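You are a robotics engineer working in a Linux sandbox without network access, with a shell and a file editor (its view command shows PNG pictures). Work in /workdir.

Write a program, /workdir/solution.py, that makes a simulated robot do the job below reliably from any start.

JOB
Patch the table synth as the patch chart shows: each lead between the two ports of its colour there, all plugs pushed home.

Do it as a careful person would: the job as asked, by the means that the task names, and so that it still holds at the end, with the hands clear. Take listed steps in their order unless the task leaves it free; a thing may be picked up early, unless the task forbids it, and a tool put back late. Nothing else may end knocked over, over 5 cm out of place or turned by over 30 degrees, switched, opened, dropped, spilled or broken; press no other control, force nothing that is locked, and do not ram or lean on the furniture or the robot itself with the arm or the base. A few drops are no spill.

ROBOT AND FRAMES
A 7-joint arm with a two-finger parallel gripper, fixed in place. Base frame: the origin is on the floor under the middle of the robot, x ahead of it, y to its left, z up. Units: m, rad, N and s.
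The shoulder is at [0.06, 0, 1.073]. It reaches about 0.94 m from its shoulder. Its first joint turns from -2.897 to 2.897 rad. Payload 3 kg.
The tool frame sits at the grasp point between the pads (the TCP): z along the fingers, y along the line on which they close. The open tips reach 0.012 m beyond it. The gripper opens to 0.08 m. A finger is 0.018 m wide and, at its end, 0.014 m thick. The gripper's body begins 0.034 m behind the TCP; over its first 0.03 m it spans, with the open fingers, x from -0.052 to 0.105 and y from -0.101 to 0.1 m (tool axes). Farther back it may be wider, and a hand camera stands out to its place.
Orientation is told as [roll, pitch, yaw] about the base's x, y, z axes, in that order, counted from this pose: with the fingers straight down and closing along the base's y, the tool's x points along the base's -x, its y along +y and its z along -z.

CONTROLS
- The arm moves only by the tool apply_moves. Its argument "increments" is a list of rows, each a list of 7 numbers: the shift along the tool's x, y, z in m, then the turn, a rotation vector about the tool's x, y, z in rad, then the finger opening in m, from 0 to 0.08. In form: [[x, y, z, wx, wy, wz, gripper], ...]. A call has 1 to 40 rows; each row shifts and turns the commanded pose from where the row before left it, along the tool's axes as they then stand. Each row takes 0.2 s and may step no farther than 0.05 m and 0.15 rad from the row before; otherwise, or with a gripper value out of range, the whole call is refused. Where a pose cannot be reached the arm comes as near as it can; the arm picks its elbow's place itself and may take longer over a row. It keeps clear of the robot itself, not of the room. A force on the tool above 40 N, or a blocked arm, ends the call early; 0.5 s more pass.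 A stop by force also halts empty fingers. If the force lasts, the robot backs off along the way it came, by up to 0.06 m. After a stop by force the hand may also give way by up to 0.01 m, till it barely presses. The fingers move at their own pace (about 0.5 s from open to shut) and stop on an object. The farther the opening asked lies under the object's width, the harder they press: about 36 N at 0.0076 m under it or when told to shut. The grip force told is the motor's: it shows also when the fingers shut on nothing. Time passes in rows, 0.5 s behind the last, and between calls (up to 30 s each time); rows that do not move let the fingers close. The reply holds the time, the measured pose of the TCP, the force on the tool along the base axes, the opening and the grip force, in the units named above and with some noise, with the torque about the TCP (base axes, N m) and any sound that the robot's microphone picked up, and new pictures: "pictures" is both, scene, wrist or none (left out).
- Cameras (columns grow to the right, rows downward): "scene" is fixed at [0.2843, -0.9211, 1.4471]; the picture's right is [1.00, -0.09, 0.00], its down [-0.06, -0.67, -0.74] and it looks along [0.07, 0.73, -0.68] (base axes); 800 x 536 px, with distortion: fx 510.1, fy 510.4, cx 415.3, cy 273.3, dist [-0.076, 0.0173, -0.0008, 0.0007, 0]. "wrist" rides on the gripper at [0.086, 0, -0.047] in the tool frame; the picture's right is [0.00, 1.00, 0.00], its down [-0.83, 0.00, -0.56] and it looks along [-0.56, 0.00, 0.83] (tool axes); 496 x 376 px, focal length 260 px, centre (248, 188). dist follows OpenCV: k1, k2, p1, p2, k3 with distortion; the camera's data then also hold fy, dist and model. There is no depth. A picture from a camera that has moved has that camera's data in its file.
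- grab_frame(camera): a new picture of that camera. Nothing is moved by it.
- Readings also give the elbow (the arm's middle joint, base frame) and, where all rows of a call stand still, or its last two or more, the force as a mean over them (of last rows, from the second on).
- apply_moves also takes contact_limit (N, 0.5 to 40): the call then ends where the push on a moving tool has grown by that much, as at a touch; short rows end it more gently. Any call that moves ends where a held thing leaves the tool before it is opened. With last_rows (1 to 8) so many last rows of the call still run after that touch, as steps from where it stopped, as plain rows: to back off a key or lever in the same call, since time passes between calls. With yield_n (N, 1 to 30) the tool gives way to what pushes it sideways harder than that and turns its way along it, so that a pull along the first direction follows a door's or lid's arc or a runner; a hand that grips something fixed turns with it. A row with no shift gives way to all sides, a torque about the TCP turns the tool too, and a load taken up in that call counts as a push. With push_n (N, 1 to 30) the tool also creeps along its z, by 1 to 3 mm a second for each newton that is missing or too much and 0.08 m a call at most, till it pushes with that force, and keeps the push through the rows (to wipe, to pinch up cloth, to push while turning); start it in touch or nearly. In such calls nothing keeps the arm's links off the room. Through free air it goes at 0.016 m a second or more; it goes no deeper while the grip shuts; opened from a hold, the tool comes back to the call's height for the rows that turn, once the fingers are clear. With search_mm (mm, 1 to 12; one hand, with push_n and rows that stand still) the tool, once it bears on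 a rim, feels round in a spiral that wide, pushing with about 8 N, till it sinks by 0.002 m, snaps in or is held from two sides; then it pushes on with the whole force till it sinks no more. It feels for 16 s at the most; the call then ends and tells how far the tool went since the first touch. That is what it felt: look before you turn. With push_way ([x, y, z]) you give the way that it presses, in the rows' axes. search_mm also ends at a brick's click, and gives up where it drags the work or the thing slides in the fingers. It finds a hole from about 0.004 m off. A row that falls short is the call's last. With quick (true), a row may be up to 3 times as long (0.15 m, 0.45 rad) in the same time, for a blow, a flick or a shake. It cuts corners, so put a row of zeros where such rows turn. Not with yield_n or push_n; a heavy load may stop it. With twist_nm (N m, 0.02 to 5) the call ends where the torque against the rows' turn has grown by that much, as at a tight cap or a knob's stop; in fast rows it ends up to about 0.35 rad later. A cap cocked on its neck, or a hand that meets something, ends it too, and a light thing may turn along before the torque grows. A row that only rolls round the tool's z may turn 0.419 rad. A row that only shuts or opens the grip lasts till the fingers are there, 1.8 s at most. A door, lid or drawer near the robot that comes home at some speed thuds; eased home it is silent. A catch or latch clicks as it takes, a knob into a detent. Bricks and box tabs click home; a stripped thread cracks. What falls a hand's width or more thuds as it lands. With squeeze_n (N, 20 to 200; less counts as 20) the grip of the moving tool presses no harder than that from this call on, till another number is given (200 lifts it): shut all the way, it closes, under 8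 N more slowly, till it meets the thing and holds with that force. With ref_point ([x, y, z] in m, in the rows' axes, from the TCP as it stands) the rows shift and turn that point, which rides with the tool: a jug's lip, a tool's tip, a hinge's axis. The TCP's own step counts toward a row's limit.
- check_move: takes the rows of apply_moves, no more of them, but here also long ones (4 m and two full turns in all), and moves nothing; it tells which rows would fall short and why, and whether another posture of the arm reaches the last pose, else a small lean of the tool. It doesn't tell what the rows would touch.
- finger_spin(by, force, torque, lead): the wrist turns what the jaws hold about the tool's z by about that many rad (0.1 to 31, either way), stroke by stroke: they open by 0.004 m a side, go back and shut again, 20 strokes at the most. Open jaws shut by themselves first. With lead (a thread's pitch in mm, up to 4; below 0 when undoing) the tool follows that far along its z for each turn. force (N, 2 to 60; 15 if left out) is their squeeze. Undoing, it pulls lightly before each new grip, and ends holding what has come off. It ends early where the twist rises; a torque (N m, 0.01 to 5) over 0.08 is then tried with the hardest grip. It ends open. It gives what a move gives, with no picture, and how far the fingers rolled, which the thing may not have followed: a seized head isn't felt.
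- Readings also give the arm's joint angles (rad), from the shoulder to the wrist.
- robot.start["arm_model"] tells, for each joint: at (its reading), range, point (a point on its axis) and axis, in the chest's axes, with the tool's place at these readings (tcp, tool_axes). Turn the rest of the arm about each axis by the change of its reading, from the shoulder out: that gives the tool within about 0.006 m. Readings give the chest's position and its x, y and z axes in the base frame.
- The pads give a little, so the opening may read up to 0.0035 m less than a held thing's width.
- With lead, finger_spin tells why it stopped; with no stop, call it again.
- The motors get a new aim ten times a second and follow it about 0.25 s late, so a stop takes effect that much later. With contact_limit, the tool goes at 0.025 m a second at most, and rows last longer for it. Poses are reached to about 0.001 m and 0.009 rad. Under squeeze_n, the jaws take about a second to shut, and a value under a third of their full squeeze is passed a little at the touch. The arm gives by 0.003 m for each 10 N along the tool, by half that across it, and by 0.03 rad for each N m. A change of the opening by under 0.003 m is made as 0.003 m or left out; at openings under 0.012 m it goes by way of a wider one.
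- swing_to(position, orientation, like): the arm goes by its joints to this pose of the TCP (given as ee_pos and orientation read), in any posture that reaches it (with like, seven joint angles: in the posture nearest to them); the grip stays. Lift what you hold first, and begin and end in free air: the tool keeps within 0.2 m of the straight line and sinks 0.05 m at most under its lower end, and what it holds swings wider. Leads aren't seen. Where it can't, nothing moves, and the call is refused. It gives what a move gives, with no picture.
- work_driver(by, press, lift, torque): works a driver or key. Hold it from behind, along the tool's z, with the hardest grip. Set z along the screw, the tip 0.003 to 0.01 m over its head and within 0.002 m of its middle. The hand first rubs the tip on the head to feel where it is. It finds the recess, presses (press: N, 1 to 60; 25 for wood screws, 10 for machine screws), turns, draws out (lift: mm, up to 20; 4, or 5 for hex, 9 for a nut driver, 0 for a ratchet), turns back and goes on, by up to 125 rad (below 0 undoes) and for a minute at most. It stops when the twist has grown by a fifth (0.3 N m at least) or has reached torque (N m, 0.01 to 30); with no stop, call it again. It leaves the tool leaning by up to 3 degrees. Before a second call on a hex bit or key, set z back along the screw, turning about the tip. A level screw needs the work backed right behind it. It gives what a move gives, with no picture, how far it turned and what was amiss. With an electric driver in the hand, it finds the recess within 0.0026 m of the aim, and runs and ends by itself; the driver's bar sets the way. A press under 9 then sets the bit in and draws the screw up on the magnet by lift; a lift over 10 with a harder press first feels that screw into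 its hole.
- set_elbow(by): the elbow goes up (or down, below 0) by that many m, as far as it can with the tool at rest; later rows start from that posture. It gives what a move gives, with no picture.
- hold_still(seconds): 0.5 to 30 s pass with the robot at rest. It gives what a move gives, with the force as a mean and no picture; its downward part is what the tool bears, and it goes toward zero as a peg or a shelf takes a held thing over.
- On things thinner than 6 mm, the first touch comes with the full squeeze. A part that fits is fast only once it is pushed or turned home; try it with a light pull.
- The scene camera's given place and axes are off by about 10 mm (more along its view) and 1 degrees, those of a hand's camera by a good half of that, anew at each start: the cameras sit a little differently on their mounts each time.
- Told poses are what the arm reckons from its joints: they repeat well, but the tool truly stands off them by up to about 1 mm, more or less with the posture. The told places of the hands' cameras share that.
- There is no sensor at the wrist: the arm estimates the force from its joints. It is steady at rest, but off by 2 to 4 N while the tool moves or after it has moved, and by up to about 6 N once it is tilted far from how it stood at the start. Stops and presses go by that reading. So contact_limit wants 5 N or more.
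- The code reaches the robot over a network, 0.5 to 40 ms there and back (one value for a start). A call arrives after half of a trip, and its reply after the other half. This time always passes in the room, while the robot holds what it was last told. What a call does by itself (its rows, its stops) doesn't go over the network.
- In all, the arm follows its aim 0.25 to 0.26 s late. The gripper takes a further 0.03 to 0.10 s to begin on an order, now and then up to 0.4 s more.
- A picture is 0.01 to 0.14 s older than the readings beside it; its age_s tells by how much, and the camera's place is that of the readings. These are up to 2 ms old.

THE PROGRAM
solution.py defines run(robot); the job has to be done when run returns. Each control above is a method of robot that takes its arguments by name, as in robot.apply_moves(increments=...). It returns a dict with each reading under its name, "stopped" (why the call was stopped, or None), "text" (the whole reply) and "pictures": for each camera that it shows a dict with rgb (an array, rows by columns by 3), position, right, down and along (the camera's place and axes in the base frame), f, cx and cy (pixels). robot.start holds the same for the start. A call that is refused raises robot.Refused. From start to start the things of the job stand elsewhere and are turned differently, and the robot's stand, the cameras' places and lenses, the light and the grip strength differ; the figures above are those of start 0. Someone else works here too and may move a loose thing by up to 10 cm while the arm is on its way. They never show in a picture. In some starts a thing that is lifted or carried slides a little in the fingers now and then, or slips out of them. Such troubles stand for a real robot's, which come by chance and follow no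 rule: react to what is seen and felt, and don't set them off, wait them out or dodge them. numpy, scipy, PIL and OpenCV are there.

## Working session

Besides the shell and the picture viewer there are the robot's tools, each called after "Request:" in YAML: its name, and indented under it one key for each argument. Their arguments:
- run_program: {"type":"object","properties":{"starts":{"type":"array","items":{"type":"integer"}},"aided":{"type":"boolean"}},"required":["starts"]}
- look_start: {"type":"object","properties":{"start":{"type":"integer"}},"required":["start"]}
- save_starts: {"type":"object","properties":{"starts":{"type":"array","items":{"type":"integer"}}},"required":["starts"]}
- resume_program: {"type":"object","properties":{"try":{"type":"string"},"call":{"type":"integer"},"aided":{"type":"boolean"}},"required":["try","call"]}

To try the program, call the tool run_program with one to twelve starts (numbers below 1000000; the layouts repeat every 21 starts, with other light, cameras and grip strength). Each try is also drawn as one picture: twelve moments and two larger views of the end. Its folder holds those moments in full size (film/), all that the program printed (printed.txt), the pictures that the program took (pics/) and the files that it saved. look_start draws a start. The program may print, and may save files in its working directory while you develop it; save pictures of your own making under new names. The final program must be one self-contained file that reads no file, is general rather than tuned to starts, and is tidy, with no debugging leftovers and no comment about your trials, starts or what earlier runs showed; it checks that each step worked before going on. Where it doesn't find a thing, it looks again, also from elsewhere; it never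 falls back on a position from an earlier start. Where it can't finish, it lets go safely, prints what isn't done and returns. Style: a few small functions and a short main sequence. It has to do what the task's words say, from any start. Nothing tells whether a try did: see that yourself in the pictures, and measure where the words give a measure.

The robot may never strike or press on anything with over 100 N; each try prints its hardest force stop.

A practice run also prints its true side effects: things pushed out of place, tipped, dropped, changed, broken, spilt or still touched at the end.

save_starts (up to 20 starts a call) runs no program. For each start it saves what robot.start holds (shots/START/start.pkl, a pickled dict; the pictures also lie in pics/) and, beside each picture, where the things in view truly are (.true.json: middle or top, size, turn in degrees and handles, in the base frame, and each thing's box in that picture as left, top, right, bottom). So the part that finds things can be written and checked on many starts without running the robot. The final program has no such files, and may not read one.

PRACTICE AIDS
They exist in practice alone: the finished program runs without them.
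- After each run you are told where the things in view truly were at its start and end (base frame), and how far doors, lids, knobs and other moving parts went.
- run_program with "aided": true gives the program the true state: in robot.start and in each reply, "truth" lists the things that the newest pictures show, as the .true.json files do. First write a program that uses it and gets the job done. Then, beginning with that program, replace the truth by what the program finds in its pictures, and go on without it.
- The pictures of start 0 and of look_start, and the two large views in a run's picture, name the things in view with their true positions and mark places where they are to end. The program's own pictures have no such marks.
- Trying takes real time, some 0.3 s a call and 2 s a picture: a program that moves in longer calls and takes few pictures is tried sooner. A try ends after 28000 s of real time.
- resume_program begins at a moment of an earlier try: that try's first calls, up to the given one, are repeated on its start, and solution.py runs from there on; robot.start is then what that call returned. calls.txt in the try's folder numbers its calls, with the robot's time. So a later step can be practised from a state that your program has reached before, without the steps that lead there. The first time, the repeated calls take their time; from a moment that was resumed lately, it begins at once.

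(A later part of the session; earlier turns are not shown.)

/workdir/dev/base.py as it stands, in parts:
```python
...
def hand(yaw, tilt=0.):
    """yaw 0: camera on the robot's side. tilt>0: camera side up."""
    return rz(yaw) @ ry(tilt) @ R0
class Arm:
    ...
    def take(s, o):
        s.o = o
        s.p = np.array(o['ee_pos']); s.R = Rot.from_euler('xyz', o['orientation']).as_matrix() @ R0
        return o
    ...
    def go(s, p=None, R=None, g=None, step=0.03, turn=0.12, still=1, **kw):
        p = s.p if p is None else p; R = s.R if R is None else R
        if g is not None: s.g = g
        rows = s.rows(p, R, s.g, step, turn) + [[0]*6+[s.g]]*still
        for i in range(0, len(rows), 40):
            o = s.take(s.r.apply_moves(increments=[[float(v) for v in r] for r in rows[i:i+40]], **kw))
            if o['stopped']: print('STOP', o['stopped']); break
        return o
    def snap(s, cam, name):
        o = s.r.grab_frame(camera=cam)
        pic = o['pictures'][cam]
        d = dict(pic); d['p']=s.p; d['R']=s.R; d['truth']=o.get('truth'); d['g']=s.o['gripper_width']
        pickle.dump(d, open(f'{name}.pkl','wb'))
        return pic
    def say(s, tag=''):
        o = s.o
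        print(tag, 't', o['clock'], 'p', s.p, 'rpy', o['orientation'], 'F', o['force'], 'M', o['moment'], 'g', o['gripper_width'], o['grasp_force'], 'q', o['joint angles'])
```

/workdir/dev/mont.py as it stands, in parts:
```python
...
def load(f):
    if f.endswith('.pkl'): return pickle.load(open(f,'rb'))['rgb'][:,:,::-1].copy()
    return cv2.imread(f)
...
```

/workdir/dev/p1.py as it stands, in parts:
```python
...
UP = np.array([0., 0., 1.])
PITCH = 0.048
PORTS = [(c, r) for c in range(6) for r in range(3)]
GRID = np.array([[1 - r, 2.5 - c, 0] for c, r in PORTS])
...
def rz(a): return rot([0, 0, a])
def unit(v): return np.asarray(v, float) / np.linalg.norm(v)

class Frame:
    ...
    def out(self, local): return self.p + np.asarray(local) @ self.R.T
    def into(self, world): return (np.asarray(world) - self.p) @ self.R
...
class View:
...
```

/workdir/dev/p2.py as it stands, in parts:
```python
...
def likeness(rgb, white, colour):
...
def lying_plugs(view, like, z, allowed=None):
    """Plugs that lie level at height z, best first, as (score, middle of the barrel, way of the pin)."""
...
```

```bash
cd /workdir && ls . dev runs && cat dev/base.py dev/p1.py dev/p2.py
```

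```text
.:
dev
pics
runs
shots
solution.py
start0
v

dev:
base.py
e1.py
e2.py
e3.py
e4.py
e5.py
e6.py
e7.py
meas.py
mont.py
p1.py
p2.py
t1.py
t2.py
t3.py
t4.py
t5.py

runs:
002_start1
004_start0
005_start0
006_start0
007_start101
007_start202
007_start303
007_start404
008_start0
008_start13
008_start14
008_start16
008_start18
008_start20
008_start48
008_start5
009_start0
010_start0
import numpy as np, cv2, pickle, time
from scipy.spatial.transform import Rotation as Rot
np.set_printoptions(precision=4, suppress=True, linewidth=150)
R0 = np.diag([-1., 1., -1.])
def rz(a): return Rot.from_rotvec([0,0,a]).as_matrix()
def ry(a): return Rot.from_rotvec([0,a,0]).as_matrix()
def hand(yaw, tilt=0.):
    """yaw 0: camera on the robot's side. tilt>0: camera side up."""
    return rz(yaw) @ ry(tilt) @ R0
class Arm:
    def __init__(s, robot):
        s.r = robot; s.n = 0; s.log=[]
        s.take(robot.start); s.g = 0.08
    def take(s, o):
        s.o = o
        s.p = np.array(o['ee_pos']); s.R = Rot.from_euler('xyz', o['orientation']).as_matrix() @ R0
        return o
    def rows(s, p, R, g, step=0.03, turn=0.12, p0=None, R0_=None):
        p0 = s.p if p0 is None else p0; Ra = s.R if R0_ is None else R0_
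        w = Rot.from_matrix(Ra.T @ R).as_rotvec(); d = np.asarray(p) - p0
        n = max(1, int(np.ceil(max(np.linalg.norm(d)/step, np.linalg.norm(w)/turn))))
        return [[*((Ra @ Rot.from_rotvec(w*i/n).as_matrix()).T @ d/n), *(w/n), g] for i in range(n)]
    def go(s, p=None, R=None, g=None, step=0.03, turn=0.12, still=1, **kw):
        p = s.p if p is None else p; R = s.R if R is None else R
        if g is not None: s.g = g
        rows = s.rows(p, R, s.g, step, turn) + [[0]*6+[s.g]]*still
        for i in range(0, len(rows), 40):
            o = s.take(s.r.apply_moves(increments=[[float(v) for v in r] for r in rows[i:i+40]], **kw))
            if o['stopped']: print('STOP', o['stopped']); break
        return o
    def snap(s, cam, name):
        o = s.r.grab_frame(camera=cam)
        pic = o['pictures'][cam]
        d = dict(pic); d['p']=s.p; d['R']=s.R; d['truth']=o.get('truth'); d['g']=s.o['gripper_width']
        pickle.dump(d, open(f'{name}.pkl','wb'))
        return pic
    def say(s, tag=''):
        o = s.o
        print(tag, 't', o['clock'], 'p', s.p, 'rpy', o['orientation'], 'F', o['force'], 'M', o['moment'], 'g', o['gripper_width'], o['grasp_force'], 'q', o['joint angles'])
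import numpy as np, cv2
from scipy.optimize import least_squares
from scipy.spatial.transform import Rotation as Rot
UP = np.array([0., 0., 1.])
PITCH = 0.048
PORTS = [(c, r) for c in range(6) for r in range(3)]
GRID = np.array([[1 - r, 2.5 - c, 0] for c, r in PORTS])

def rot(v): return Rot.from_rotvec(v).as_matrix()
def rz(a): return rot([0, 0, a])
def unit(v): return np.asarray(v, float) / np.linalg.norm(v)

class Frame:
    def __init__(self, p, R): self.p, self.R = np.asarray(p, float), R
    def out(self, local): return self.p + np.asarray(local) @ self.R.T
    def into(self, world): return (np.asarray(world) - self.p) @ self.R
    @property
    def yaw(self): return np.arctan2(self.R[1, 0], self.R[0, 0])

class View:
    def __init__(self, pic, fix=np.zeros(6)):
        self.pic, self.rgb = pic, np.asarray(pic["rgb"])
        A = np.array([pic["right"], pic["down"], pic["along"]], float).T
        self.cam = Frame(np.array(pic["position"]) + A @ fix[:3], A @ rot(fix[3:]))
        self.f = np.array([pic["f"], pic.get("fy", pic["f"])])
        self.c = np.array([pic["cx"], pic["cy"]])
        self.k = pic.get("dist", np.zeros(5))
    def pixel(self, points):
        q = self.cam.into(points)
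        x = q[..., :2] / np.maximum(q[..., 2:], 1e-3)
        r2 = np.minimum((x ** 2).sum(-1, keepdims=True), 2)
        return x * (1 + self.k[0] * r2 + self.k[1] * r2 ** 2) * self.f + self.c - 0.5
    def sample(self, image, points, outside=0):
        uv = self.pixel(points).astype(np.float32)
        return cv2.remap(image, uv[..., 0], uv[..., 1], cv2.INTER_LINEAR, borderValue=(outside,)*3)

def lattice(frame, half, step):
    u, v = (np.arange(-round(h / step), round(h / step) + 1) * step for h in half)
    return frame.out(np.stack([*np.meshgrid(u, v, indexing="ij"), np.zeros((len(u), len(v)))], -1))

def peaks(score, least, apart):
    top = (score >= cv2.dilate(score, np.ones((apart, apart), np.uint8))) & (score > least)
    at = np.argwhere(top)
    return at[np.argsort(-score[top])]

def log_grey(rgb):
    return np.log(rgb.astype(np.float32).mean(-1) + 8)

def shade(rgb, reach):
    """How much darker than the paper round it each pixel is, 0 to 1; colours count as dark."""
    grey = cv2.GaussianBlur(log_grey(rgb), (0, 0), 0.5)
    paper = cv2.morphologyEx(grey, cv2.MORPH_CLOSE, np.ones((reach, reach), np.uint8))
    return np.clip((paper - grey) / 0.3, 0, 1)

def disc_score(dark, step, radius):
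    """How much each place looks like the middle of a dark ring, judged by its weaker sectors."""
    n = int((radius + 0.005) / step) + 1
    i, j = np.mgrid[-n:n + 1, -n:n + 1] * step
    r, angle = np.hypot(i, j), np.arctan2(j, i)
    sectors = []
    for a in np.arange(8) * np.pi / 4:
        w = np.maximum(np.cos(angle - a) - 0.8, 0)
        inner, outer = w * (abs(r - radius + 0.0025) < 0.002), w * (abs(r - radius - 0.0028) < 0.0017)
        sectors.append(cv2.filter2D(dark, -1, (inner / inner.sum() - outer / outer.sum()).astype(np.float32)))
    return np.sort(sectors, 0)[1:5].mean(0)

def find_panel(view, z):
    step = 0.0015
    axis = view.cam.R[:, 2]
    middle = view.cam.p + axis * (z - view.cam.p[2]) / min(axis[2], -0.5)
    points = lattice(Frame([*middle[:2], z], np.eye(3)), (0.45, 0.45), step)
    top = view.sample(view.rgb, points)
    score = disc_score(shade(top, 17), step, 0.009)
    score[cv2.blur(cv2.cvtColor(top, cv2.COLOR_RGB2HSV)[..., 1], (15, 15)) > 100] = 0
    at = peaks(score, 0.15, 15)[:60]
    rings = points[at[:, 0], at[:, 1]]
    best = (0, None)
    for a in rings:
        for b in rings[abs(np.linalg.norm(rings - a, axis=1) - 5 * PITCH) < 0.03]:
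            R = rz(np.arctan2(*(a - b)[1::-1]) - np.pi / 2) * np.linalg.norm(a - b) / (5 * PITCH)
            for row in (-1, 0, 1):
                panel = Frame((a + b) / 2 + R[:, 0] * row * PITCH, R)
                miss = np.linalg.norm(panel.out(GRID * PITCH)[:, None] - rings, axis=2).min(1)
                vote = np.maximum(1 - (miss / 0.007) ** 2, 0).sum()
                if vote > best[0]:
                    band = lattice(Frame(panel.out([0.086, 0, 0]), R), (0.004, 0.13), 0.002)
                    strips = [band, band - R[:, 0] * 0.024, band + R[:, 0] * 0.012]
                    dark, before, behind = [np.percentile(view.sample(view.rgb, p, 255).max(-1), q) for p, q in zip(strips, (25, 70, 80))]
                    if dark < 0.6 * min(before, behind):
                        best = (vote, Frame(panel.p, rz(panel.yaw)), panel.out(GRID * PITCH))
    return best

def ring_pixels(view, guesses, reach):
    """The pixels of the middles of those port rings that show within reach of the guessed places."""
    step, n = 0.001, int(reach / 0.001)
    angle = np.arange(32) * np.pi / 16
    ray = np.stack([np.cos(angle), np.sin(angle), 0 * angle], -1)
    radii = np.arange(0.0058, 0.0126, 0.0002)
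    grey = log_grey(view.rgb)
    found = {}
    for k, guess in enumerate(guesses):
        points = lattice(Frame(guess, np.eye(3)), (reach + 0.02,) * 2, step)
        score = disc_score(shade(view.sample(view.rgb, points), 25), step, 0.009)[20:-20, 20:-20]
        if score.max() < 0.15: continue
        c = points[20:-20, 20:-20].reshape(-1, 3)[score.argmax()]
        profile = view.sample(grey, c + ray[:, None] * radii[:, None], np.nan)
        rise = np.maximum(np.nan_to_num(profile[:, 4:] - profile[:, :-4]), 0) ** 2
        rise *= (rise > 0.3 * rise.max(1, keepdims=True)) * (np.ptp(profile, axis=1, keepdims=True) < 0.7)
        ok = rise.max(1) > 0.001
        if ok.sum() < 20: continue
        r = (rise[ok] @ radii[2:-2]) / rise[ok].sum(1)
        A = np.c_[ray[ok, :2], np.ones(ok.sum())]
        w = np.ones(len(r))
        for _ in range(8):
            x = np.linalg.lstsq(A * w[:, None], r * w, rcond=None)[0]
            w = 1 / (1 + ((A @ x - r) / 0.0005) ** 2)
        if w.sum() > 16 and abs(x[2] - 0.009) < 0.0015:
            found[k] = view.pixel(c + [x[0], x[1], 0])
    return found

def adjust(shots, panel, fix):
    """The panel's pose and the camera's mounting error that explain the rings in all shots."""
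    def residual(x):
        ports = Frame(x[:3], rz(x[3])).out(GRID * PITCH)
        miss = [View(pic, x[4:]).pixel(ports[list(seen)]) - list(seen.values()) for pic, seen in shots if seen]
        return np.r_[np.vstack(miss).ravel(), x[4:7] / 0.03, x[7:] / 0.04]
    x = np.r_[panel.p, panel.yaw, fix]
    for scale in (5, 0.5):
        x = least_squares(residual, x, loss="soft_l1", f_scale=scale, x_scale=0.01).x
    return Frame(x[:3], rz(x[3])), x[4:], residual(x)[:-6]

RNG = np.random.default_rng(0)
HUES = {"red": (-3, 22), "orange": (-54, 16), "yellow": (-86, 13), "green": (-140, 32), "blue": (127, 28), "purple": (60, 28)}

def ramp(x, low, high): return np.clip((x - low) / (high - low), 0, 1)

def refine(score, x, spread, rounds=14, n=120):
    """Climbs score, which rates many rows of parameters at once, by shrinking random steps."""
    x = np.array(x, float)
    for k in range(rounds):
        tries = x + RNG.normal(size=(n, len(x))) * spread * 0.8 ** k * (np.arange(n) > 0)[:, None]
        x = tries[np.argsort(-score(tries))[:5]].mean(0)
    return x, float(score(x[None])[0])

def tint(rgb, white):
    """Hue in degrees, saturation and brightness on log scales, counted from white."""
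    c = np.log(np.asarray(rgb, np.float32) + 10) - np.log(np.float32(white) + 10)
    u, v = c[..., 0] - c[..., 1], c[..., 2] - c[..., 1]
    return np.degrees(np.arctan2(v, u)), np.hypot(u, v), c.max(-1)

def likeness(rgb, white, colour):
    hue, sat, bright = tint(cv2.GaussianBlur(rgb, (0, 0), 0.6), white)
    if colour == "white":
        return ramp(sat, 0.42, 0.16) * ramp(bright, -0.75, -0.35)
    middle, width = HUES[colour]
    like = ramp(abs((hue - middle + 180) % 360 - 180), 1.4 * width, 0.8 * width) * ramp(bright, -1.7, -1.2)
    if colour == "orange":
        wood = (abs(hue + 56) < 18) & (sat > 0.35) & (bright > -0.8)
        glow = (sat + bright) * wood
        usual = cv2.blur(glow, (91, 91)) / (cv2.blur(np.float32(wood), (91, 91)) + 0.01)
        return like * ramp(sat + bright - np.clip(usual, 0.2, 0.6), 0.08, 0.36) * ramp(sat, 0.4, 0.6)
    return like * (ramp(sat, 0.6, 0.95) if colour == "yellow" else ramp(sat, 0.3, 0.65))

def patch(along, across, weight):
    s, t = np.meshgrid(np.arange(*along, 0.002), across)
    return np.c_[s.ravel(), t.ravel(), np.full(s.size, weight / s.size)]

def both(*t): return np.r_[t, -np.array(t)]

# The barrel's outline, as (along, across, weight) from its middle; along points to the pin.
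OUTLINE = np.vstack([patch((-0.015, 0.016), both(0.0015, 0.004, 0.0056), 0.65),
                     patch((-0.015, 0.016), both(0.0084, 0.0100), -0.45),
                     patch((0.0155, 0.016), both(0.001, 0.003, 0.005), 0.12),
                     patch((-0.0155, -0.015), both(0.003, 0.005), 0.08),
                     patch((0.0185, 0.023), both(0.001, 0.003, 0.005), -0.3),
                     patch((-0.023, -0.0185), both(0.0062, 0.0075), -0.15),
                     patch((-0.030, -0.019), both(0.0007), 0.15)])

def outline_score(view, like, middles, ways):
    rays = middles - view.cam.p
    side = np.cross(ways, rays)
    width = np.linalg.norm(side, axis=1, keepdims=True)
    slant = np.minimum(abs((ways * rays).sum(1, keepdims=True)) / width, 2)
    s, t, w = OUTLINE.T
    s = s + slant * np.sqrt(np.maximum(0.007 ** 2 - t ** 2, 0)) * np.clip(s / 0.015, -1, 1)
    points = middles[:, None] + s[..., None] * ways[:, None] + t[:, None] * (side / width)[:, None]
    return view.sample(like, points) @ w

def heading(azimuth, rise=0.0):
    return np.stack([np.cos(azimuth) * np.cos(rise), np.sin(azimuth) * np.cos(rise), np.sin(rise) + 0 * azimuth], -1)

def lying_plugs(view, like, z, allowed=None):
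    """Plugs that lie level at height z, best first, as (score, middle of the barrel, way of the pin)."""
    points = lattice(Frame([*view.cam.p[:2], z], np.eye(3)), (0.45, 0.45), 0.002)
    top = view.sample(like, points)
    blob = cv2.GaussianBlur(top, (0, 0), 2.2) - 0.6 * cv2.GaussianBlur(top, (0, 0), 9)
    if allowed: blob *= allowed(points)
    found = []
    def score(x): return outline_score(view, like, np.c_[x[:, :2], np.full(len(x), z)], heading(x[:, 2]))
    for i, j in peaks(blob, 0.2, 5)[:14]:
        tries = np.array([[*(points[i, j] + heading(a) * s + heading(a + np.pi / 2) * t)[:2], a]
                          for a in np.arange(24) * np.pi / 12 for s in (-0.012, -0.006, 0, 0.006, 0.012) for t in (-0.005, 0, 0.005)])
        first = tries[score(tries).argmax()]
        x, s = max((refine(score, first + [0, 0, flip], [0.002, 0.002, 0.1], 8, 50) for flip in (0, np.pi)), key=lambda r: r[1])
        found.append((s, np.array([*x[:2], z]), heading(x[2])))
    found.sort(key=lambda f: -f[0])
    kept = []
    for f in found:
        if f[0] > 0.3 and all(np.linalg.norm(f[1] - k[1]) > 0.011 and not (np.linalg.norm(np.cross(f[1] - k[1], k[2])) < 0.009 and np.linalg.norm(f[1] - k[1]) < 0.035) for k in kept):
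            kept.append(f)
    return kept

def paper_white(view, panel):
    rgb = view.sample(view.rgb, lattice(panel, (0.06, 0.14), 0.004)).reshape(-1, 3)
    rgb = rgb[rgb.min(1) > 0]
    return np.median(rgb[rgb.sum(1) >= np.median(rgb.sum(1))], 0)

LEAN, CHART_PITCH, CHART_RISE = np.radians(60), 0.045, 0.1545

def chart_frame(x, table):
    """Origin at the middle of the chart's foot, x up its face, y to its left."""
    return Frame([x[0], x[1], table], rz(x[2]) @ rot([0, -LEAN, 0]))

def read_chart(view, panel, table):
    low = cv2.GaussianBlur(view.rgb.min(-1).astype(np.float32), (0, 0), 1)
    paper = cv2.blur(cv2.dilate(low, np.ones((25, 25), np.uint8)), (15, 15))
    ink = np.clip(1.1 - low / np.maximum(paper, 60), 0.2, 0.7)
    discs = GRID * CHART_PITCH + [CHART_RISE, 0, 0]
    ys = np.linspace(-0.13, 0.13, 27)
    band = [[0.235 + s, y, 0] for s in (-0.004, 0.004) for y in ys]
    round_band = [[0.235 + s, y, 0] for s in (-0.011, 0.011) for y in ys]
    ends = [[s, y, 0] for s in np.linspace(0.1, 0.24, 15) for y in both(0.14, 0.15, 0.17)]
    rim = (discs[:, None] + 0.004 * heading(np.arange(4) * np.pi / 2)).reshape(-1, 3)
    gaps = (discs[:, None] + 0.012 * heading(np.arange(2, 7) * np.pi / 4)).reshape(-1, 3)
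    parts = [(band, 1), (round_band, -1), (ends, -1), (rim, 1), (gaps, -1)]
    local = np.vstack([p for p, _ in parts]) @ rot([0, -LEAN, 0]).T
    weight = np.concatenate([np.full(len(p), w / len(p)) for p, w in parts])
    def score(x, image=ink):
        points = np.einsum("nij,kj->nki", Rot.from_rotvec(x[:, 2:] * UP).as_matrix(), local)
        return view.sample(image, points + np.c_[x[:, :2], np.full(len(x), table)][:, None], 0.7) @ weight + 0.2
    tries = np.array([[*panel.out([u, v, 0])[:2], panel.yaw + a] for u in np.arange(0.12, 0.42, 0.008)
                      for v in np.arange(-0.2, 0.2, 0.012) for a in np.arange(-0.6, 0.6, 0.05)])
    rough = np.concatenate([score(t, cv2.GaussianBlur(ink, (0, 0), 2)) for t in np.array_split(tries, 8)])
    x, fit = max((refine(score, t, [0.005, 0.008, 0.03], 12, 60) for t in tries[np.argsort(-rough)[:20]]), key=lambda r: r[1])
    chart = chart_frame(x, table)
    ports = {}
    for port, disc in zip(PORTS, discs):
        inside, around = (view.sample(view.rgb, chart.out(disc + r * heading(np.arange(16) * np.pi / 8))[None])[0] for r in (0.003, 0.0125))
        hue, sat, bright = tint(np.median(inside, 0), np.percentile(around, 75, axis=0))
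        if sat > 0.35:
            ports.setdefault(min(HUES, key=lambda c: abs((hue - HUES[c][0] + 180) % 360 - 180)), []).append(port)
        elif np.median(inside) > 0.93 * np.percentile(around, 75):
            ports.setdefault("white", []).append(port)
    return chart, ports, fit
```

```bash
cd /workdir && cat dev/e5.py dev/e6.py dev/e7.py dev/mont.py; ls runs/010_start0; cat runs/010_start0/printed.txt
```

```text
def look_pose(target, dist, yaw, tilt):
    R = hand(yaw, tilt)
    return np.asarray(target) - R @ (np.array([0.086,0,-0.047]) + dist*unit([-0.62,0,0.78])*0 + dist*unit([-0.50,0,0.866])), R
def run(robot):
    a = Arm(robot)
    a.go([a.p[0],a.p[1],1.12], hand(0,0))
    for b in np.radians([10,45,-25]):
        a.go(*look_pose(rz(b)@[0.47,0,0.775],0.45,b,0.5))
        pic=a.snap('wrist','find'); v=View(pic); vote,panel,*g=find_panel(v,0.775)
        if vote>16: break
    if panel.R[:,0]@panel.p<0: panel=Frame(panel.p,panel.R@rz(np.pi)); g[0]=g[0][::-1]
    shots=[(pic,ring_pixels(v,g[0],0.006))]
    panel,fix,r=adjust(shots,panel,np.zeros(6))
    for k,(dy,tilt,dist) in enumerate([(-1.4,0.2,0.24),(0,0.0,0.24),(1.4,0.5,0.24)]):
        a.go(*look_pose(panel.p,dist,panel.yaw+dy,tilt)); pic=a.snap('wrist',f'cal{k}')
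        shots.append((pic,ring_pixels(View(pic,fix),panel.out(GRID*PITCH),0.02)))
        panel,fix,r=adjust(shots,panel,fix); print(len(shots[-1][1]),panel.p,round(panel.yaw,4),fix,r.std().round(2))
    pickle.dump((panel.p,panel.yaw,fix),open('cal.pkl','wb'))
    a.go(panel.out([0.08,0,0.27]),hand(panel.yaw,-0.2)); a.snap('wrist','chart')
    for nm,sg in (('left',1),('right',-1)):
        a.go(*look_pose(panel.out([0.02,sg*0.28,-0.04]),0.38,panel.yaw,0.5)); a.snap('wrist',nm)
def look_pose(target, dist, yaw, tilt):
    R = hand(yaw, tilt)
    return np.asarray(target) - R @ (np.array([0.086,0,-0.047]) + dist*unit([-0.50,0,0.866])), R
def settle(a,p,R,**kw):
    a.go(p,R,**kw); a.go(p,R)
def run(robot):
    a = Arm(robot)
    panel=Frame([0.4262,-0.2019,0.774],rz(0.0653)); fix=np.array([-0.0038,-0.008,0.0147,0.0007,-0.0002,-0.0098]); table=0.73
    white=np.array([225,225,218])
    print(robot.check_move(increments=[[0,0,0,0,0,1.0,0.05],[0,0,0,0,0,3.0,0.05],[0.5,0,0.6,0,0,0,0.05]]))
    n=0
    for colour,side,ports in (('yellow',-1,[(2,0),(1,1)]),('white',-1,[(5,0),(4,2)]),('purple',-1,[(4,1),(0,1)])):
      for port in ports:
        n+=1; tag=f'{n}{colour[:3]}'
        a.go([*a.p[:2],1.0])
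        a.go(*look_pose(panel.out([0.02,side*0.26,-0.04]),0.36,panel.yaw-1.57,0.5),g=0.08)
        v=View(a.snap('wrist',tag+'_a'),fix); a.snap('scene',tag+'_as')
        ok=lambda P: (abs(panel.into(P)[...,1])>0.19)&(panel.into(P)[...,0]<0.17)&(abs(panel.into(P)[...,1])<0.5)
        f=lying_plugs(v,likeness(v.rgb,white,colour),table+0.007,ok); print(tag,[(round(s,2),m,d) for s,m,d in f[:3]])
        s,m,d=f[0]
        yaw=np.arctan2(-d[1],-d[0]); A=np.radians(45)
        a.go(m+[0,0,0.07],hand(yaw,A),g=0.024)
        v=View(a.snap('wrist',tag+'_b'),fix)
        f=lying_plugs(v,likeness(v.rgb,white,colour),table+0.007,lambda P: np.linalg.norm(P-m,axis=-1)<0.02); s,m,d=f[0]; print(' close',s,m,d)
        yaw=np.arctan2(-d[1],-d[0])
        G=m-d*0.008; T=G-d*0.002+[0,0,0.0085]; gl=hand(yaw,A).T@(G-T)
        settle(a,T+[0,0,0.02],hand(yaw,A)); a.go(T,hand(yaw,A),step=0.005,contact_limit=8); a.say(' down')
        a.go(g=0.0, still=5, squeeze_n=20)
        b0=np.radians([25,35,25,15,25,25][n-1]); P=np.array([*m[:2],table]); L=0.055
        def arc(b,th,up): 
            R=hand(yaw,-th); return P-d*L*np.sin(b)+[0,0,L*np.cos(b)+up]-R@gl, R
        a.go(a.p+[0,0,0.04])
        a.go(*arc(b0,A-b0,0.008)); a.go(*arc(b0,A-b0,-0.006),step=0.004,contact_limit=6); a.say(' touch'); 
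        rows=[];p,R=a.p,a.R; up=a.p[2]-arc(b0,A-b0,0)[0][2]; print(' up',up)
        for k in np.linspace(1,0,10):
            p1,R1=arc(b0*k,(A-b0)*k,up-0.003); rows+=a.rows(p1,R1,0.0,p0=p,R0_=R); p,R=p1,R1
        a.take(robot.apply_moves(increments=[[float(x) for x in r] for r in rows+[[0]*7]*2])); a.say(' piv')
        a.go(a.p+[0,0,0.12],squeeze_n=200)
        hole=panel.out(GRID[PORTS.index(port)]*PITCH); tip=gl+[0,0,L]; R=hand(yaw,0)
        a.go(hole+[0,0,0.075]-R@tip,R)
        settle(a,hole+[0,0,0.008]-R@tip,R); a.snap('wrist',tag+'_c'); a.say(' over')
        a.go(hole+[0,0,-0.032]-R@tip,R,step=0.004,contact_limit=6); a.say(' in'); print(' depth',hole[2]-(a.p+R@tip)[2])
        a.take(robot.apply_moves(increments=[[0]*7]*3,push_n=28,search_mm=5)); print(a.o['stopped'],'|',a.o['text'].split('\n')[-1]); a.say(' pushed'); print(' depth',hole[2]-(a.p+R@tip)[2], (a.p+R@tip-hole))
        a.snap('wrist',tag+'_d')
        a.go(g=0.026,still=3); a.go(a.p+[0,0,0.1],step=0.02); a.say(' out')
    a.snap('scene','end')
def tr(robot,name):
    return [(t['centre'],t.get('tilt')) for t in robot.grab_frame(camera='scene')['truth'] if name in t['name'] and 'lead' not in t['name']]
def run(robot):
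    a = Arm(robot)
    T=np.array([0.311,-0.479,0.744]); R=hand(-1.63,0)
    a.go(T+[0,0,0.05],R,g=0.023); a.go(T,R,step=0.01); a.go(g=0,still=5,squeeze_n=20)
    a.go(T+[0,0,0.01],R)
    for k,dx in enumerate((0.08,0.15,0.22,0.28)):
        a.go(T+[-dx,0,0.01],R,step=0.015); a.snap('scene',f'p{k}'); print(dx,tr(robot,'yellow'))
    a.go(T+[0.0,0,0.02],R,step=0.015); a.snap('scene','p4'); print('back',tr(robot,'yellow'))
    a.go(T+[0.0,0,0.2],R,step=0.015); a.snap('scene','p5'); print('up',tr(robot,'yellow'))
    a.go(T+[0.05,0.1,0.38],R,step=0.015); a.snap('scene','p6'); print('up',tr(robot,'yellow'))
    a.go(T+[0.05,0.1,0.5],R,step=0.015); a.snap('scene','p7'); print('up',tr(robot,'yellow'))
    a.go(T+[0.05,-0.1,0.5],R,step=0.015); a.go(T+[0.05,-0.1,0.003],R,step=0.015); a.go(g=0.03,still=4); a.go(a.p+[0,0,0.2])
    # the synth's firmness
    P=np.array([0.42,-0.02,0.765]); R=hand(-1.57+0.065+3.1416,0)
    a.go([0.42,-0.3,0.95],hand(0,0)); a.go(P+[0,0,0.15],R,g=0.0); a.snap('scene','p8'); a.go(P+[0,0,0.02],R); a.go(P+[0,0,0.0],R,step=0.005,contact_limit=6); a.go(still=3); a.say('beside')
    for k in range(9):
        a.go(a.p+[0,-0.003,0],R,step=0.003,still=3); print(a.p,a.o['force'])
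    a.go(a.p+[0,0.01,0.1])
    a.go([0.42,-0.1,1.0],hand(0,0.5)); print([(t['name'],t['centre'],t.get('yaw'),t.get('size')) for t in robot.grab_frame(camera='wrist')['truth'] if 'synth' in t['name']])
import sys, pickle, numpy as np, cv2
def load(f):
    if f.endswith('.pkl'): return pickle.load(open(f,'rb'))['rgb'][:,:,::-1].copy()
    return cv2.imread(f)
out, cols, sc = sys.argv[1], int(sys.argv[2]), float(sys.argv[3])
ims=[]
for f in sys.argv[4:]:
    crop=None
    if ':' in f: f,c=f.split(':'); crop=[int(v) for v in c.split(',')]
    im=load(f)
    if crop: im=im[crop[1]:crop[3],crop[0]:crop[2]]
    im=cv2.resize(im,None,fx=sc,fy=sc,interpolation=cv2.INTER_CUBIC if sc>1 else cv2.INTER_AREA)
    cv2.putText(im,f.split('/')[-1][:-4],(5,15),0,0.5,(255,0,255),1); ims.append(im)
h=max(i.shape[0] for i in ims); w=max(i.shape[1] for i in ims)
ims=[cv2.copyMakeBorder(i,0,h-i.shape[0],0,w-i.shape[1],0) for i in ims]
while len(ims)%cols: ims.append(np.zeros_like(ims[0]))
cv2.imwrite(out,np.vstack([np.hstack(ims[i:i+cols]) for i in range(0,len(ims),cols)]))
calls.txt
film
film.png
p0.pkl
p1.pkl
p2.pkl
p3.pkl
p4.pkl
p5.pkl
p6.pkl
p7.pkl
p8.pkl
pics
printed.txt
solution.py
0.08 [([0.232, -0.463, 0.746], 91), ([0.348, -0.466, 0.737], 90)]
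0.15 [([0.163, -0.463, 0.748], 90), ([0.348, -0.467, 0.737], 90)]
0.22 [([0.092, -0.463, 0.747], 90), ([0.331, -0.485, 0.737], 90)]
0.28 [([0.032, -0.463, 0.747], 90), ([-0.179, -0.52, 0.451], 28)]
back [([0.311, -0.463, 0.757], 90), ([0.116, -0.526, 0.455], 25)]
up [([0.313, -0.464, 0.937], 91), ([0.208, -0.531, 0.58], 21)]
up [([0.362, -0.362, 1.117], 90), ([0.269, -0.443, 0.76], 23)]
up [([0.362, -0.363, 1.237], 90), ([0.35, -0.44, 0.868], 1)]
beside t 56.4 p [ 0.4199 -0.0198  0.7647] rpy [0.003, 0.0, 1.637] F [0.3, 0.8, -0.4] M [-0.46, -0.01, -0.1] g 0.0 9.1 q [-0.293, 0.307, 0.119, 2.773, -0.497, 0.077, -1.323]
[ 0.4204 -0.0231  0.7646] [0.2, 1.1, 0.2]
[ 0.4202 -0.026   0.7647] [0.5, 1.1, 0.0]
[ 0.4201 -0.0292  0.7646] [0.4, 0.7, -0.4]
[ 0.4205 -0.0322  0.7646] [0.6, 0.7, -0.2]
[ 0.4206 -0.0324  0.7648] [1.1, 10.0, -0.7]
[ 0.4195 -0.0335  0.7653] [-0.7, 15.8, 1.0]
[ 0.4189 -0.0352  0.766 ] [-4.2, 18.0, 3.5]
[ 0.4191 -0.0377  0.7666] [-3.4, 19.4, 4.1]
[ 0.4195 -0.041   0.7665] [-3.2, 18.8, 6.6]
[]
```

```bash
cd /workdir && python3 dev/mont.py v/a.png 3 0.7 runs/010_start0/p{0,1,2,3,4,5,6,7,8}.pkl
```

```text
(no output)
```

View /workdir/v/a.png

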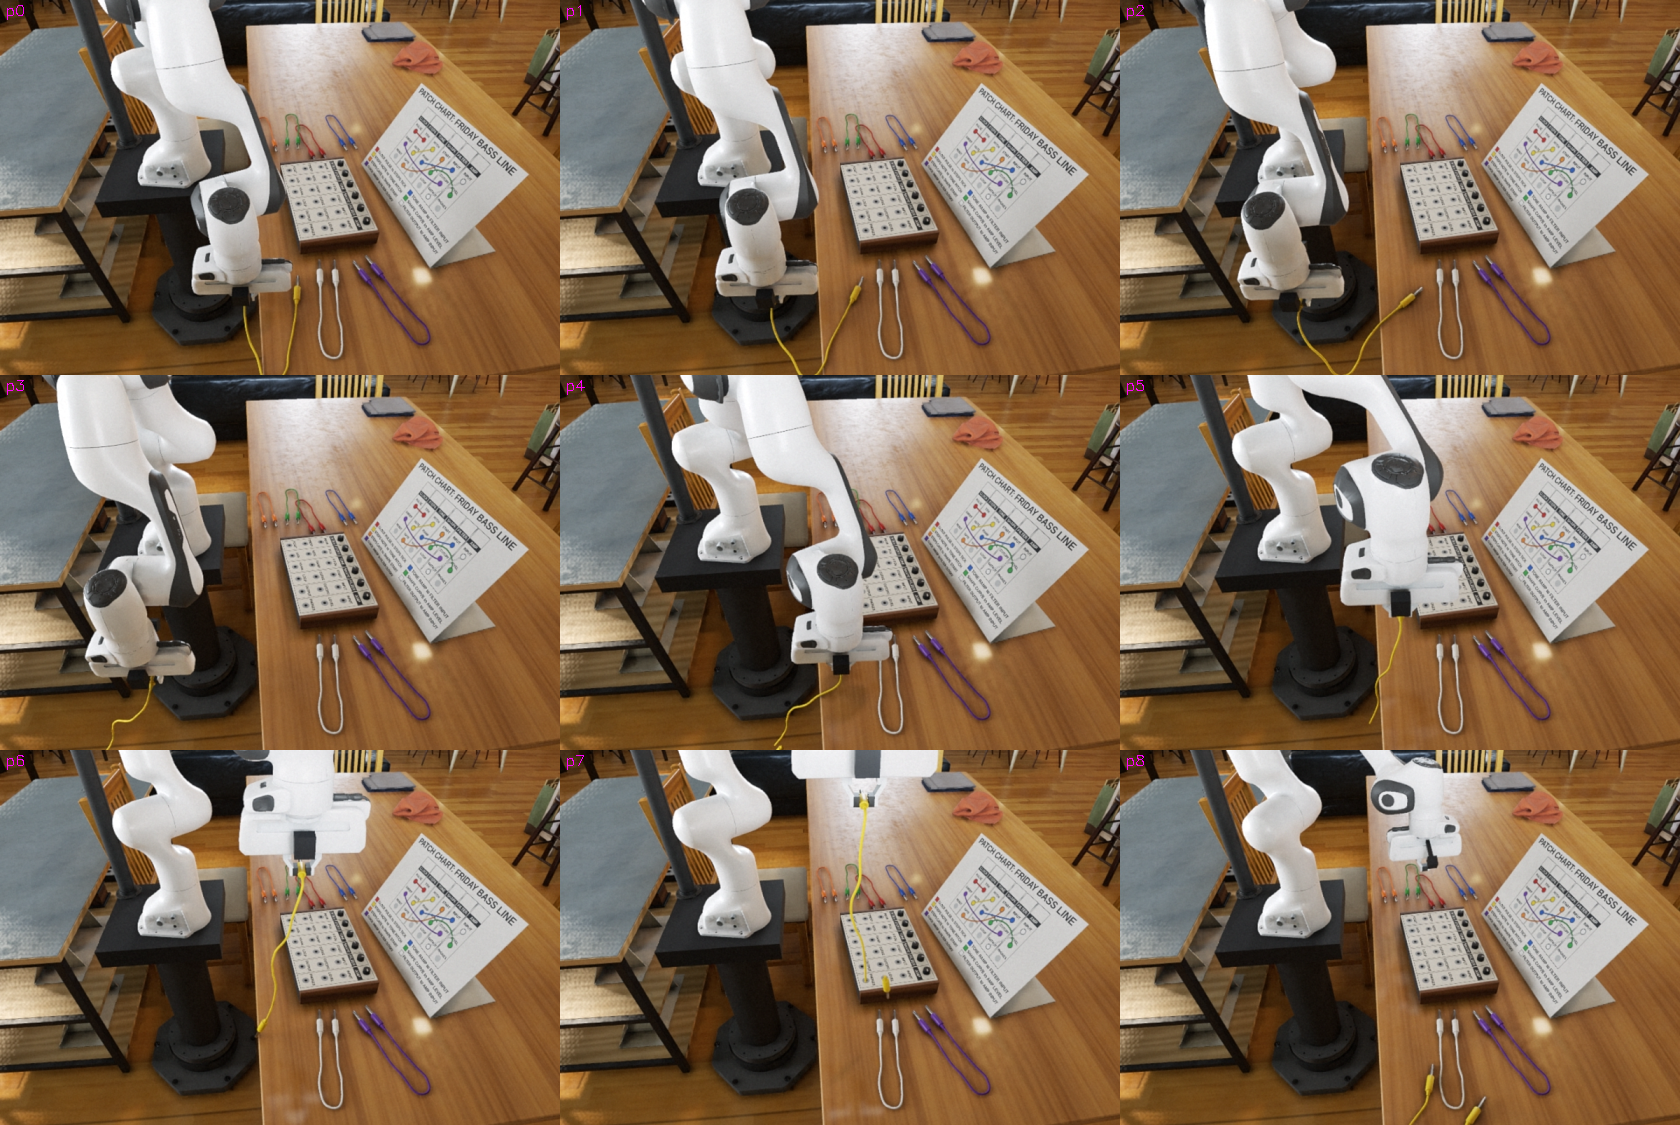

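View /workdir/start0/pics/000_scene.png

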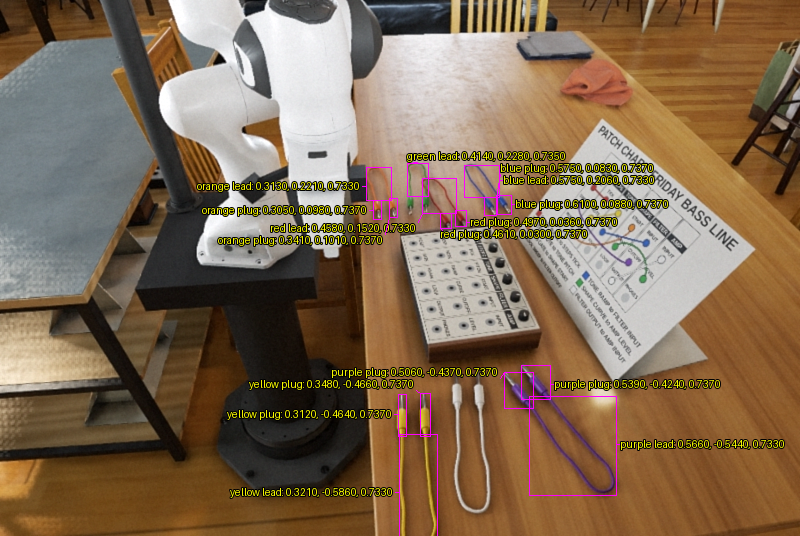

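```bash
cd /workdir && cat > dev/e8.py <<'EOF'
def look_pose(target, dist, yaw, tilt):
    R = hand(yaw, tilt)
    return np.asarray(target) - R @ (np.array([0.086,0,-0.047]) + dist*unit([-0.50,0,0.866])), R
def settle(a,p,R,**kw):
    a.go(p,R,**kw); a.go(p,R)
def path(a,poses,g,**kw):
    rows=[];p,R=a.p,a.R
    for p1,R1 in poses:
        rows+=a.rows(p1,R1,g,p0=p,R0_=R); p,R=p1,R1
    a.take(a.r.apply_moves(increments=[[float(x) for x in r] for r in rows+[[0]*6+[g]]*2],**kw))
    if a.o['stopped']: print('STOP',a.o['stopped'])
def intool(a,name,colour):
    a.snap('wrist',name)
    for t in pickle.load(open(name+'.pkl','rb'))['truth'] or []:
        if colour in t['name'] and 'plug' in t['name'] and np.linalg.norm(np.array(t['centre'])-a.p)<0.06:
            print('  truth',name,a.R.T@(np.array(t['centre'])-a.p),t.get('tilt'),t['centre'])
def run(robot):
    a = Arm(robot)
    panel=Frame([0.4262,-0.2019,0.774],rz(0.0653)); fix=np.array([-0.0038,-0.008,0.0147,0.0007,-0.0002,-0.0098]); table=0.73
    white=np.array([225,225,218])
    n=0
    for colour,side,ports,A,wx in (('purple',-1,[(4,1),(0,1)],45,0.083),('white',-1,[(5,0),(4,2)],0,0.083)):
      A=np.radians(A)
      for port in ports:
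        n+=1; tag=f'{n}{colour[:3]}'
        a.go([*a.p[:2],1.0])
        a.go(*look_pose(panel.out([0.02,side*0.26,-0.04]),0.36,panel.yaw-1.57,0.5),g=0.08)
        v=View(a.snap('wrist',tag+'_a'),fix); a.snap('scene',tag+'_as')
        ok=lambda P: (abs(panel.into(P)[...,1])>0.17)&(panel.into(P)[...,0]<0.2)&(abs(panel.into(P)[...,1])<0.5)
        f=lying_plugs(v,likeness(v.rgb,white,colour),table+0.007,ok); print(tag,[(round(s,2),m,d) for s,m,d in f[:3]])
        s,m,d=f[0]
        yaw=np.arctan2(-d[1],-d[0])
        a.go(m+[0,0,0.07],hand(yaw,A),g=0.026)
        v=View(a.snap('wrist',tag+'_b'),fix)
        f=lying_plugs(v,likeness(v.rgb,white,colour),table+0.007,lambda P: np.linalg.norm(P-m,axis=-1)<0.02); s,m,d=f[0]; print(' close',s,m,d)
        yaw=np.arctan2(-d[1],-d[0]); R=hand(yaw,A)
        L=0.050; G=m-d*(L-0.047); gl=np.array([-0.0046,0,0.0074]) if A else np.array([0,0,0.0065]); T=G-R@gl
        settle(a,T+[0,0,0.02],R); a.go(T,R,step=0.005,contact_limit=8)
        a.go(g=0.0, still=5, squeeze_n=20); intool(a,tag+'_c',colour)
        a.go(a.p+[0,0,0.06])
        nrm=panel.R[:,1]*-side; yaw=np.arctan2(-nrm[1],-nrm[0]); W=panel.out([wx,side*0.160,-0.012])
        th0=max(A,np.radians(20)); t0=A-th0
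        def arc(k,back=0):
            th=th0+(np.pi/2-th0)*k; R=hand(yaw,t0*(1-k))
            return W-nrm*(0.00315*np.sin(th)+L*np.cos(th)+back)+UP*L*np.sin(th)-R@gl,R
        p,R=arc(0,0.006); a.go(p+[0,0,0.03],R); settle(a,p,R); intool(a,tag+'_d',colour)
        for k in (0,0.15,0.3,0.5,0.75,1):
            a.go(*arc(k),step=0.004,still=2); print('  ',k,a.o['force'],a.o['moment'],a.o['gripper_width'])
        intool(a,tag+'_e',colour)
        a.go(a.p-nrm*0.003); a.go(a.p+[0,0,0.07],squeeze_n=200)
        hole=panel.out(GRID[PORTS.index(port)]*PITCH); tip=gl+[0,0,L]; R=hand(yaw,0)
        a.go(hole+[0,0,0.06]-R@tip,R)
        settle(a,hole+[0,0,0.006]-R@tip,R); intool(a,tag+'_f',colour); a.say(' over')
        for dep in (0.002,0.006,0.012,0.018,0.024,0.028,0.031,0.034,0.037):
            a.go(hole+[0,0,-dep]-R@tip,R,step=0.004,still=2); print('  depth',round(hole[2]-(a.p+R@tip)[2],4),a.o['force'],a.o['moment'],a.o['gripper_width'],a.o.get('sound',''))
            if a.o['force'][2]>(8 if dep<0.01 else 25): break
        intool(a,tag+'_g',colour)
        a.go(a.p+[0,0,0.002]); a.go(g=0.026,still=3); a.go(a.p+[0,0,0.1],step=0.02); intool(a,tag+'_h',colour)
    a.snap('scene','end')
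EOF
cat dev/base.py dev/p1.py dev/p2.py dev/e8.py > solution.py
```

```text
(no output)
```

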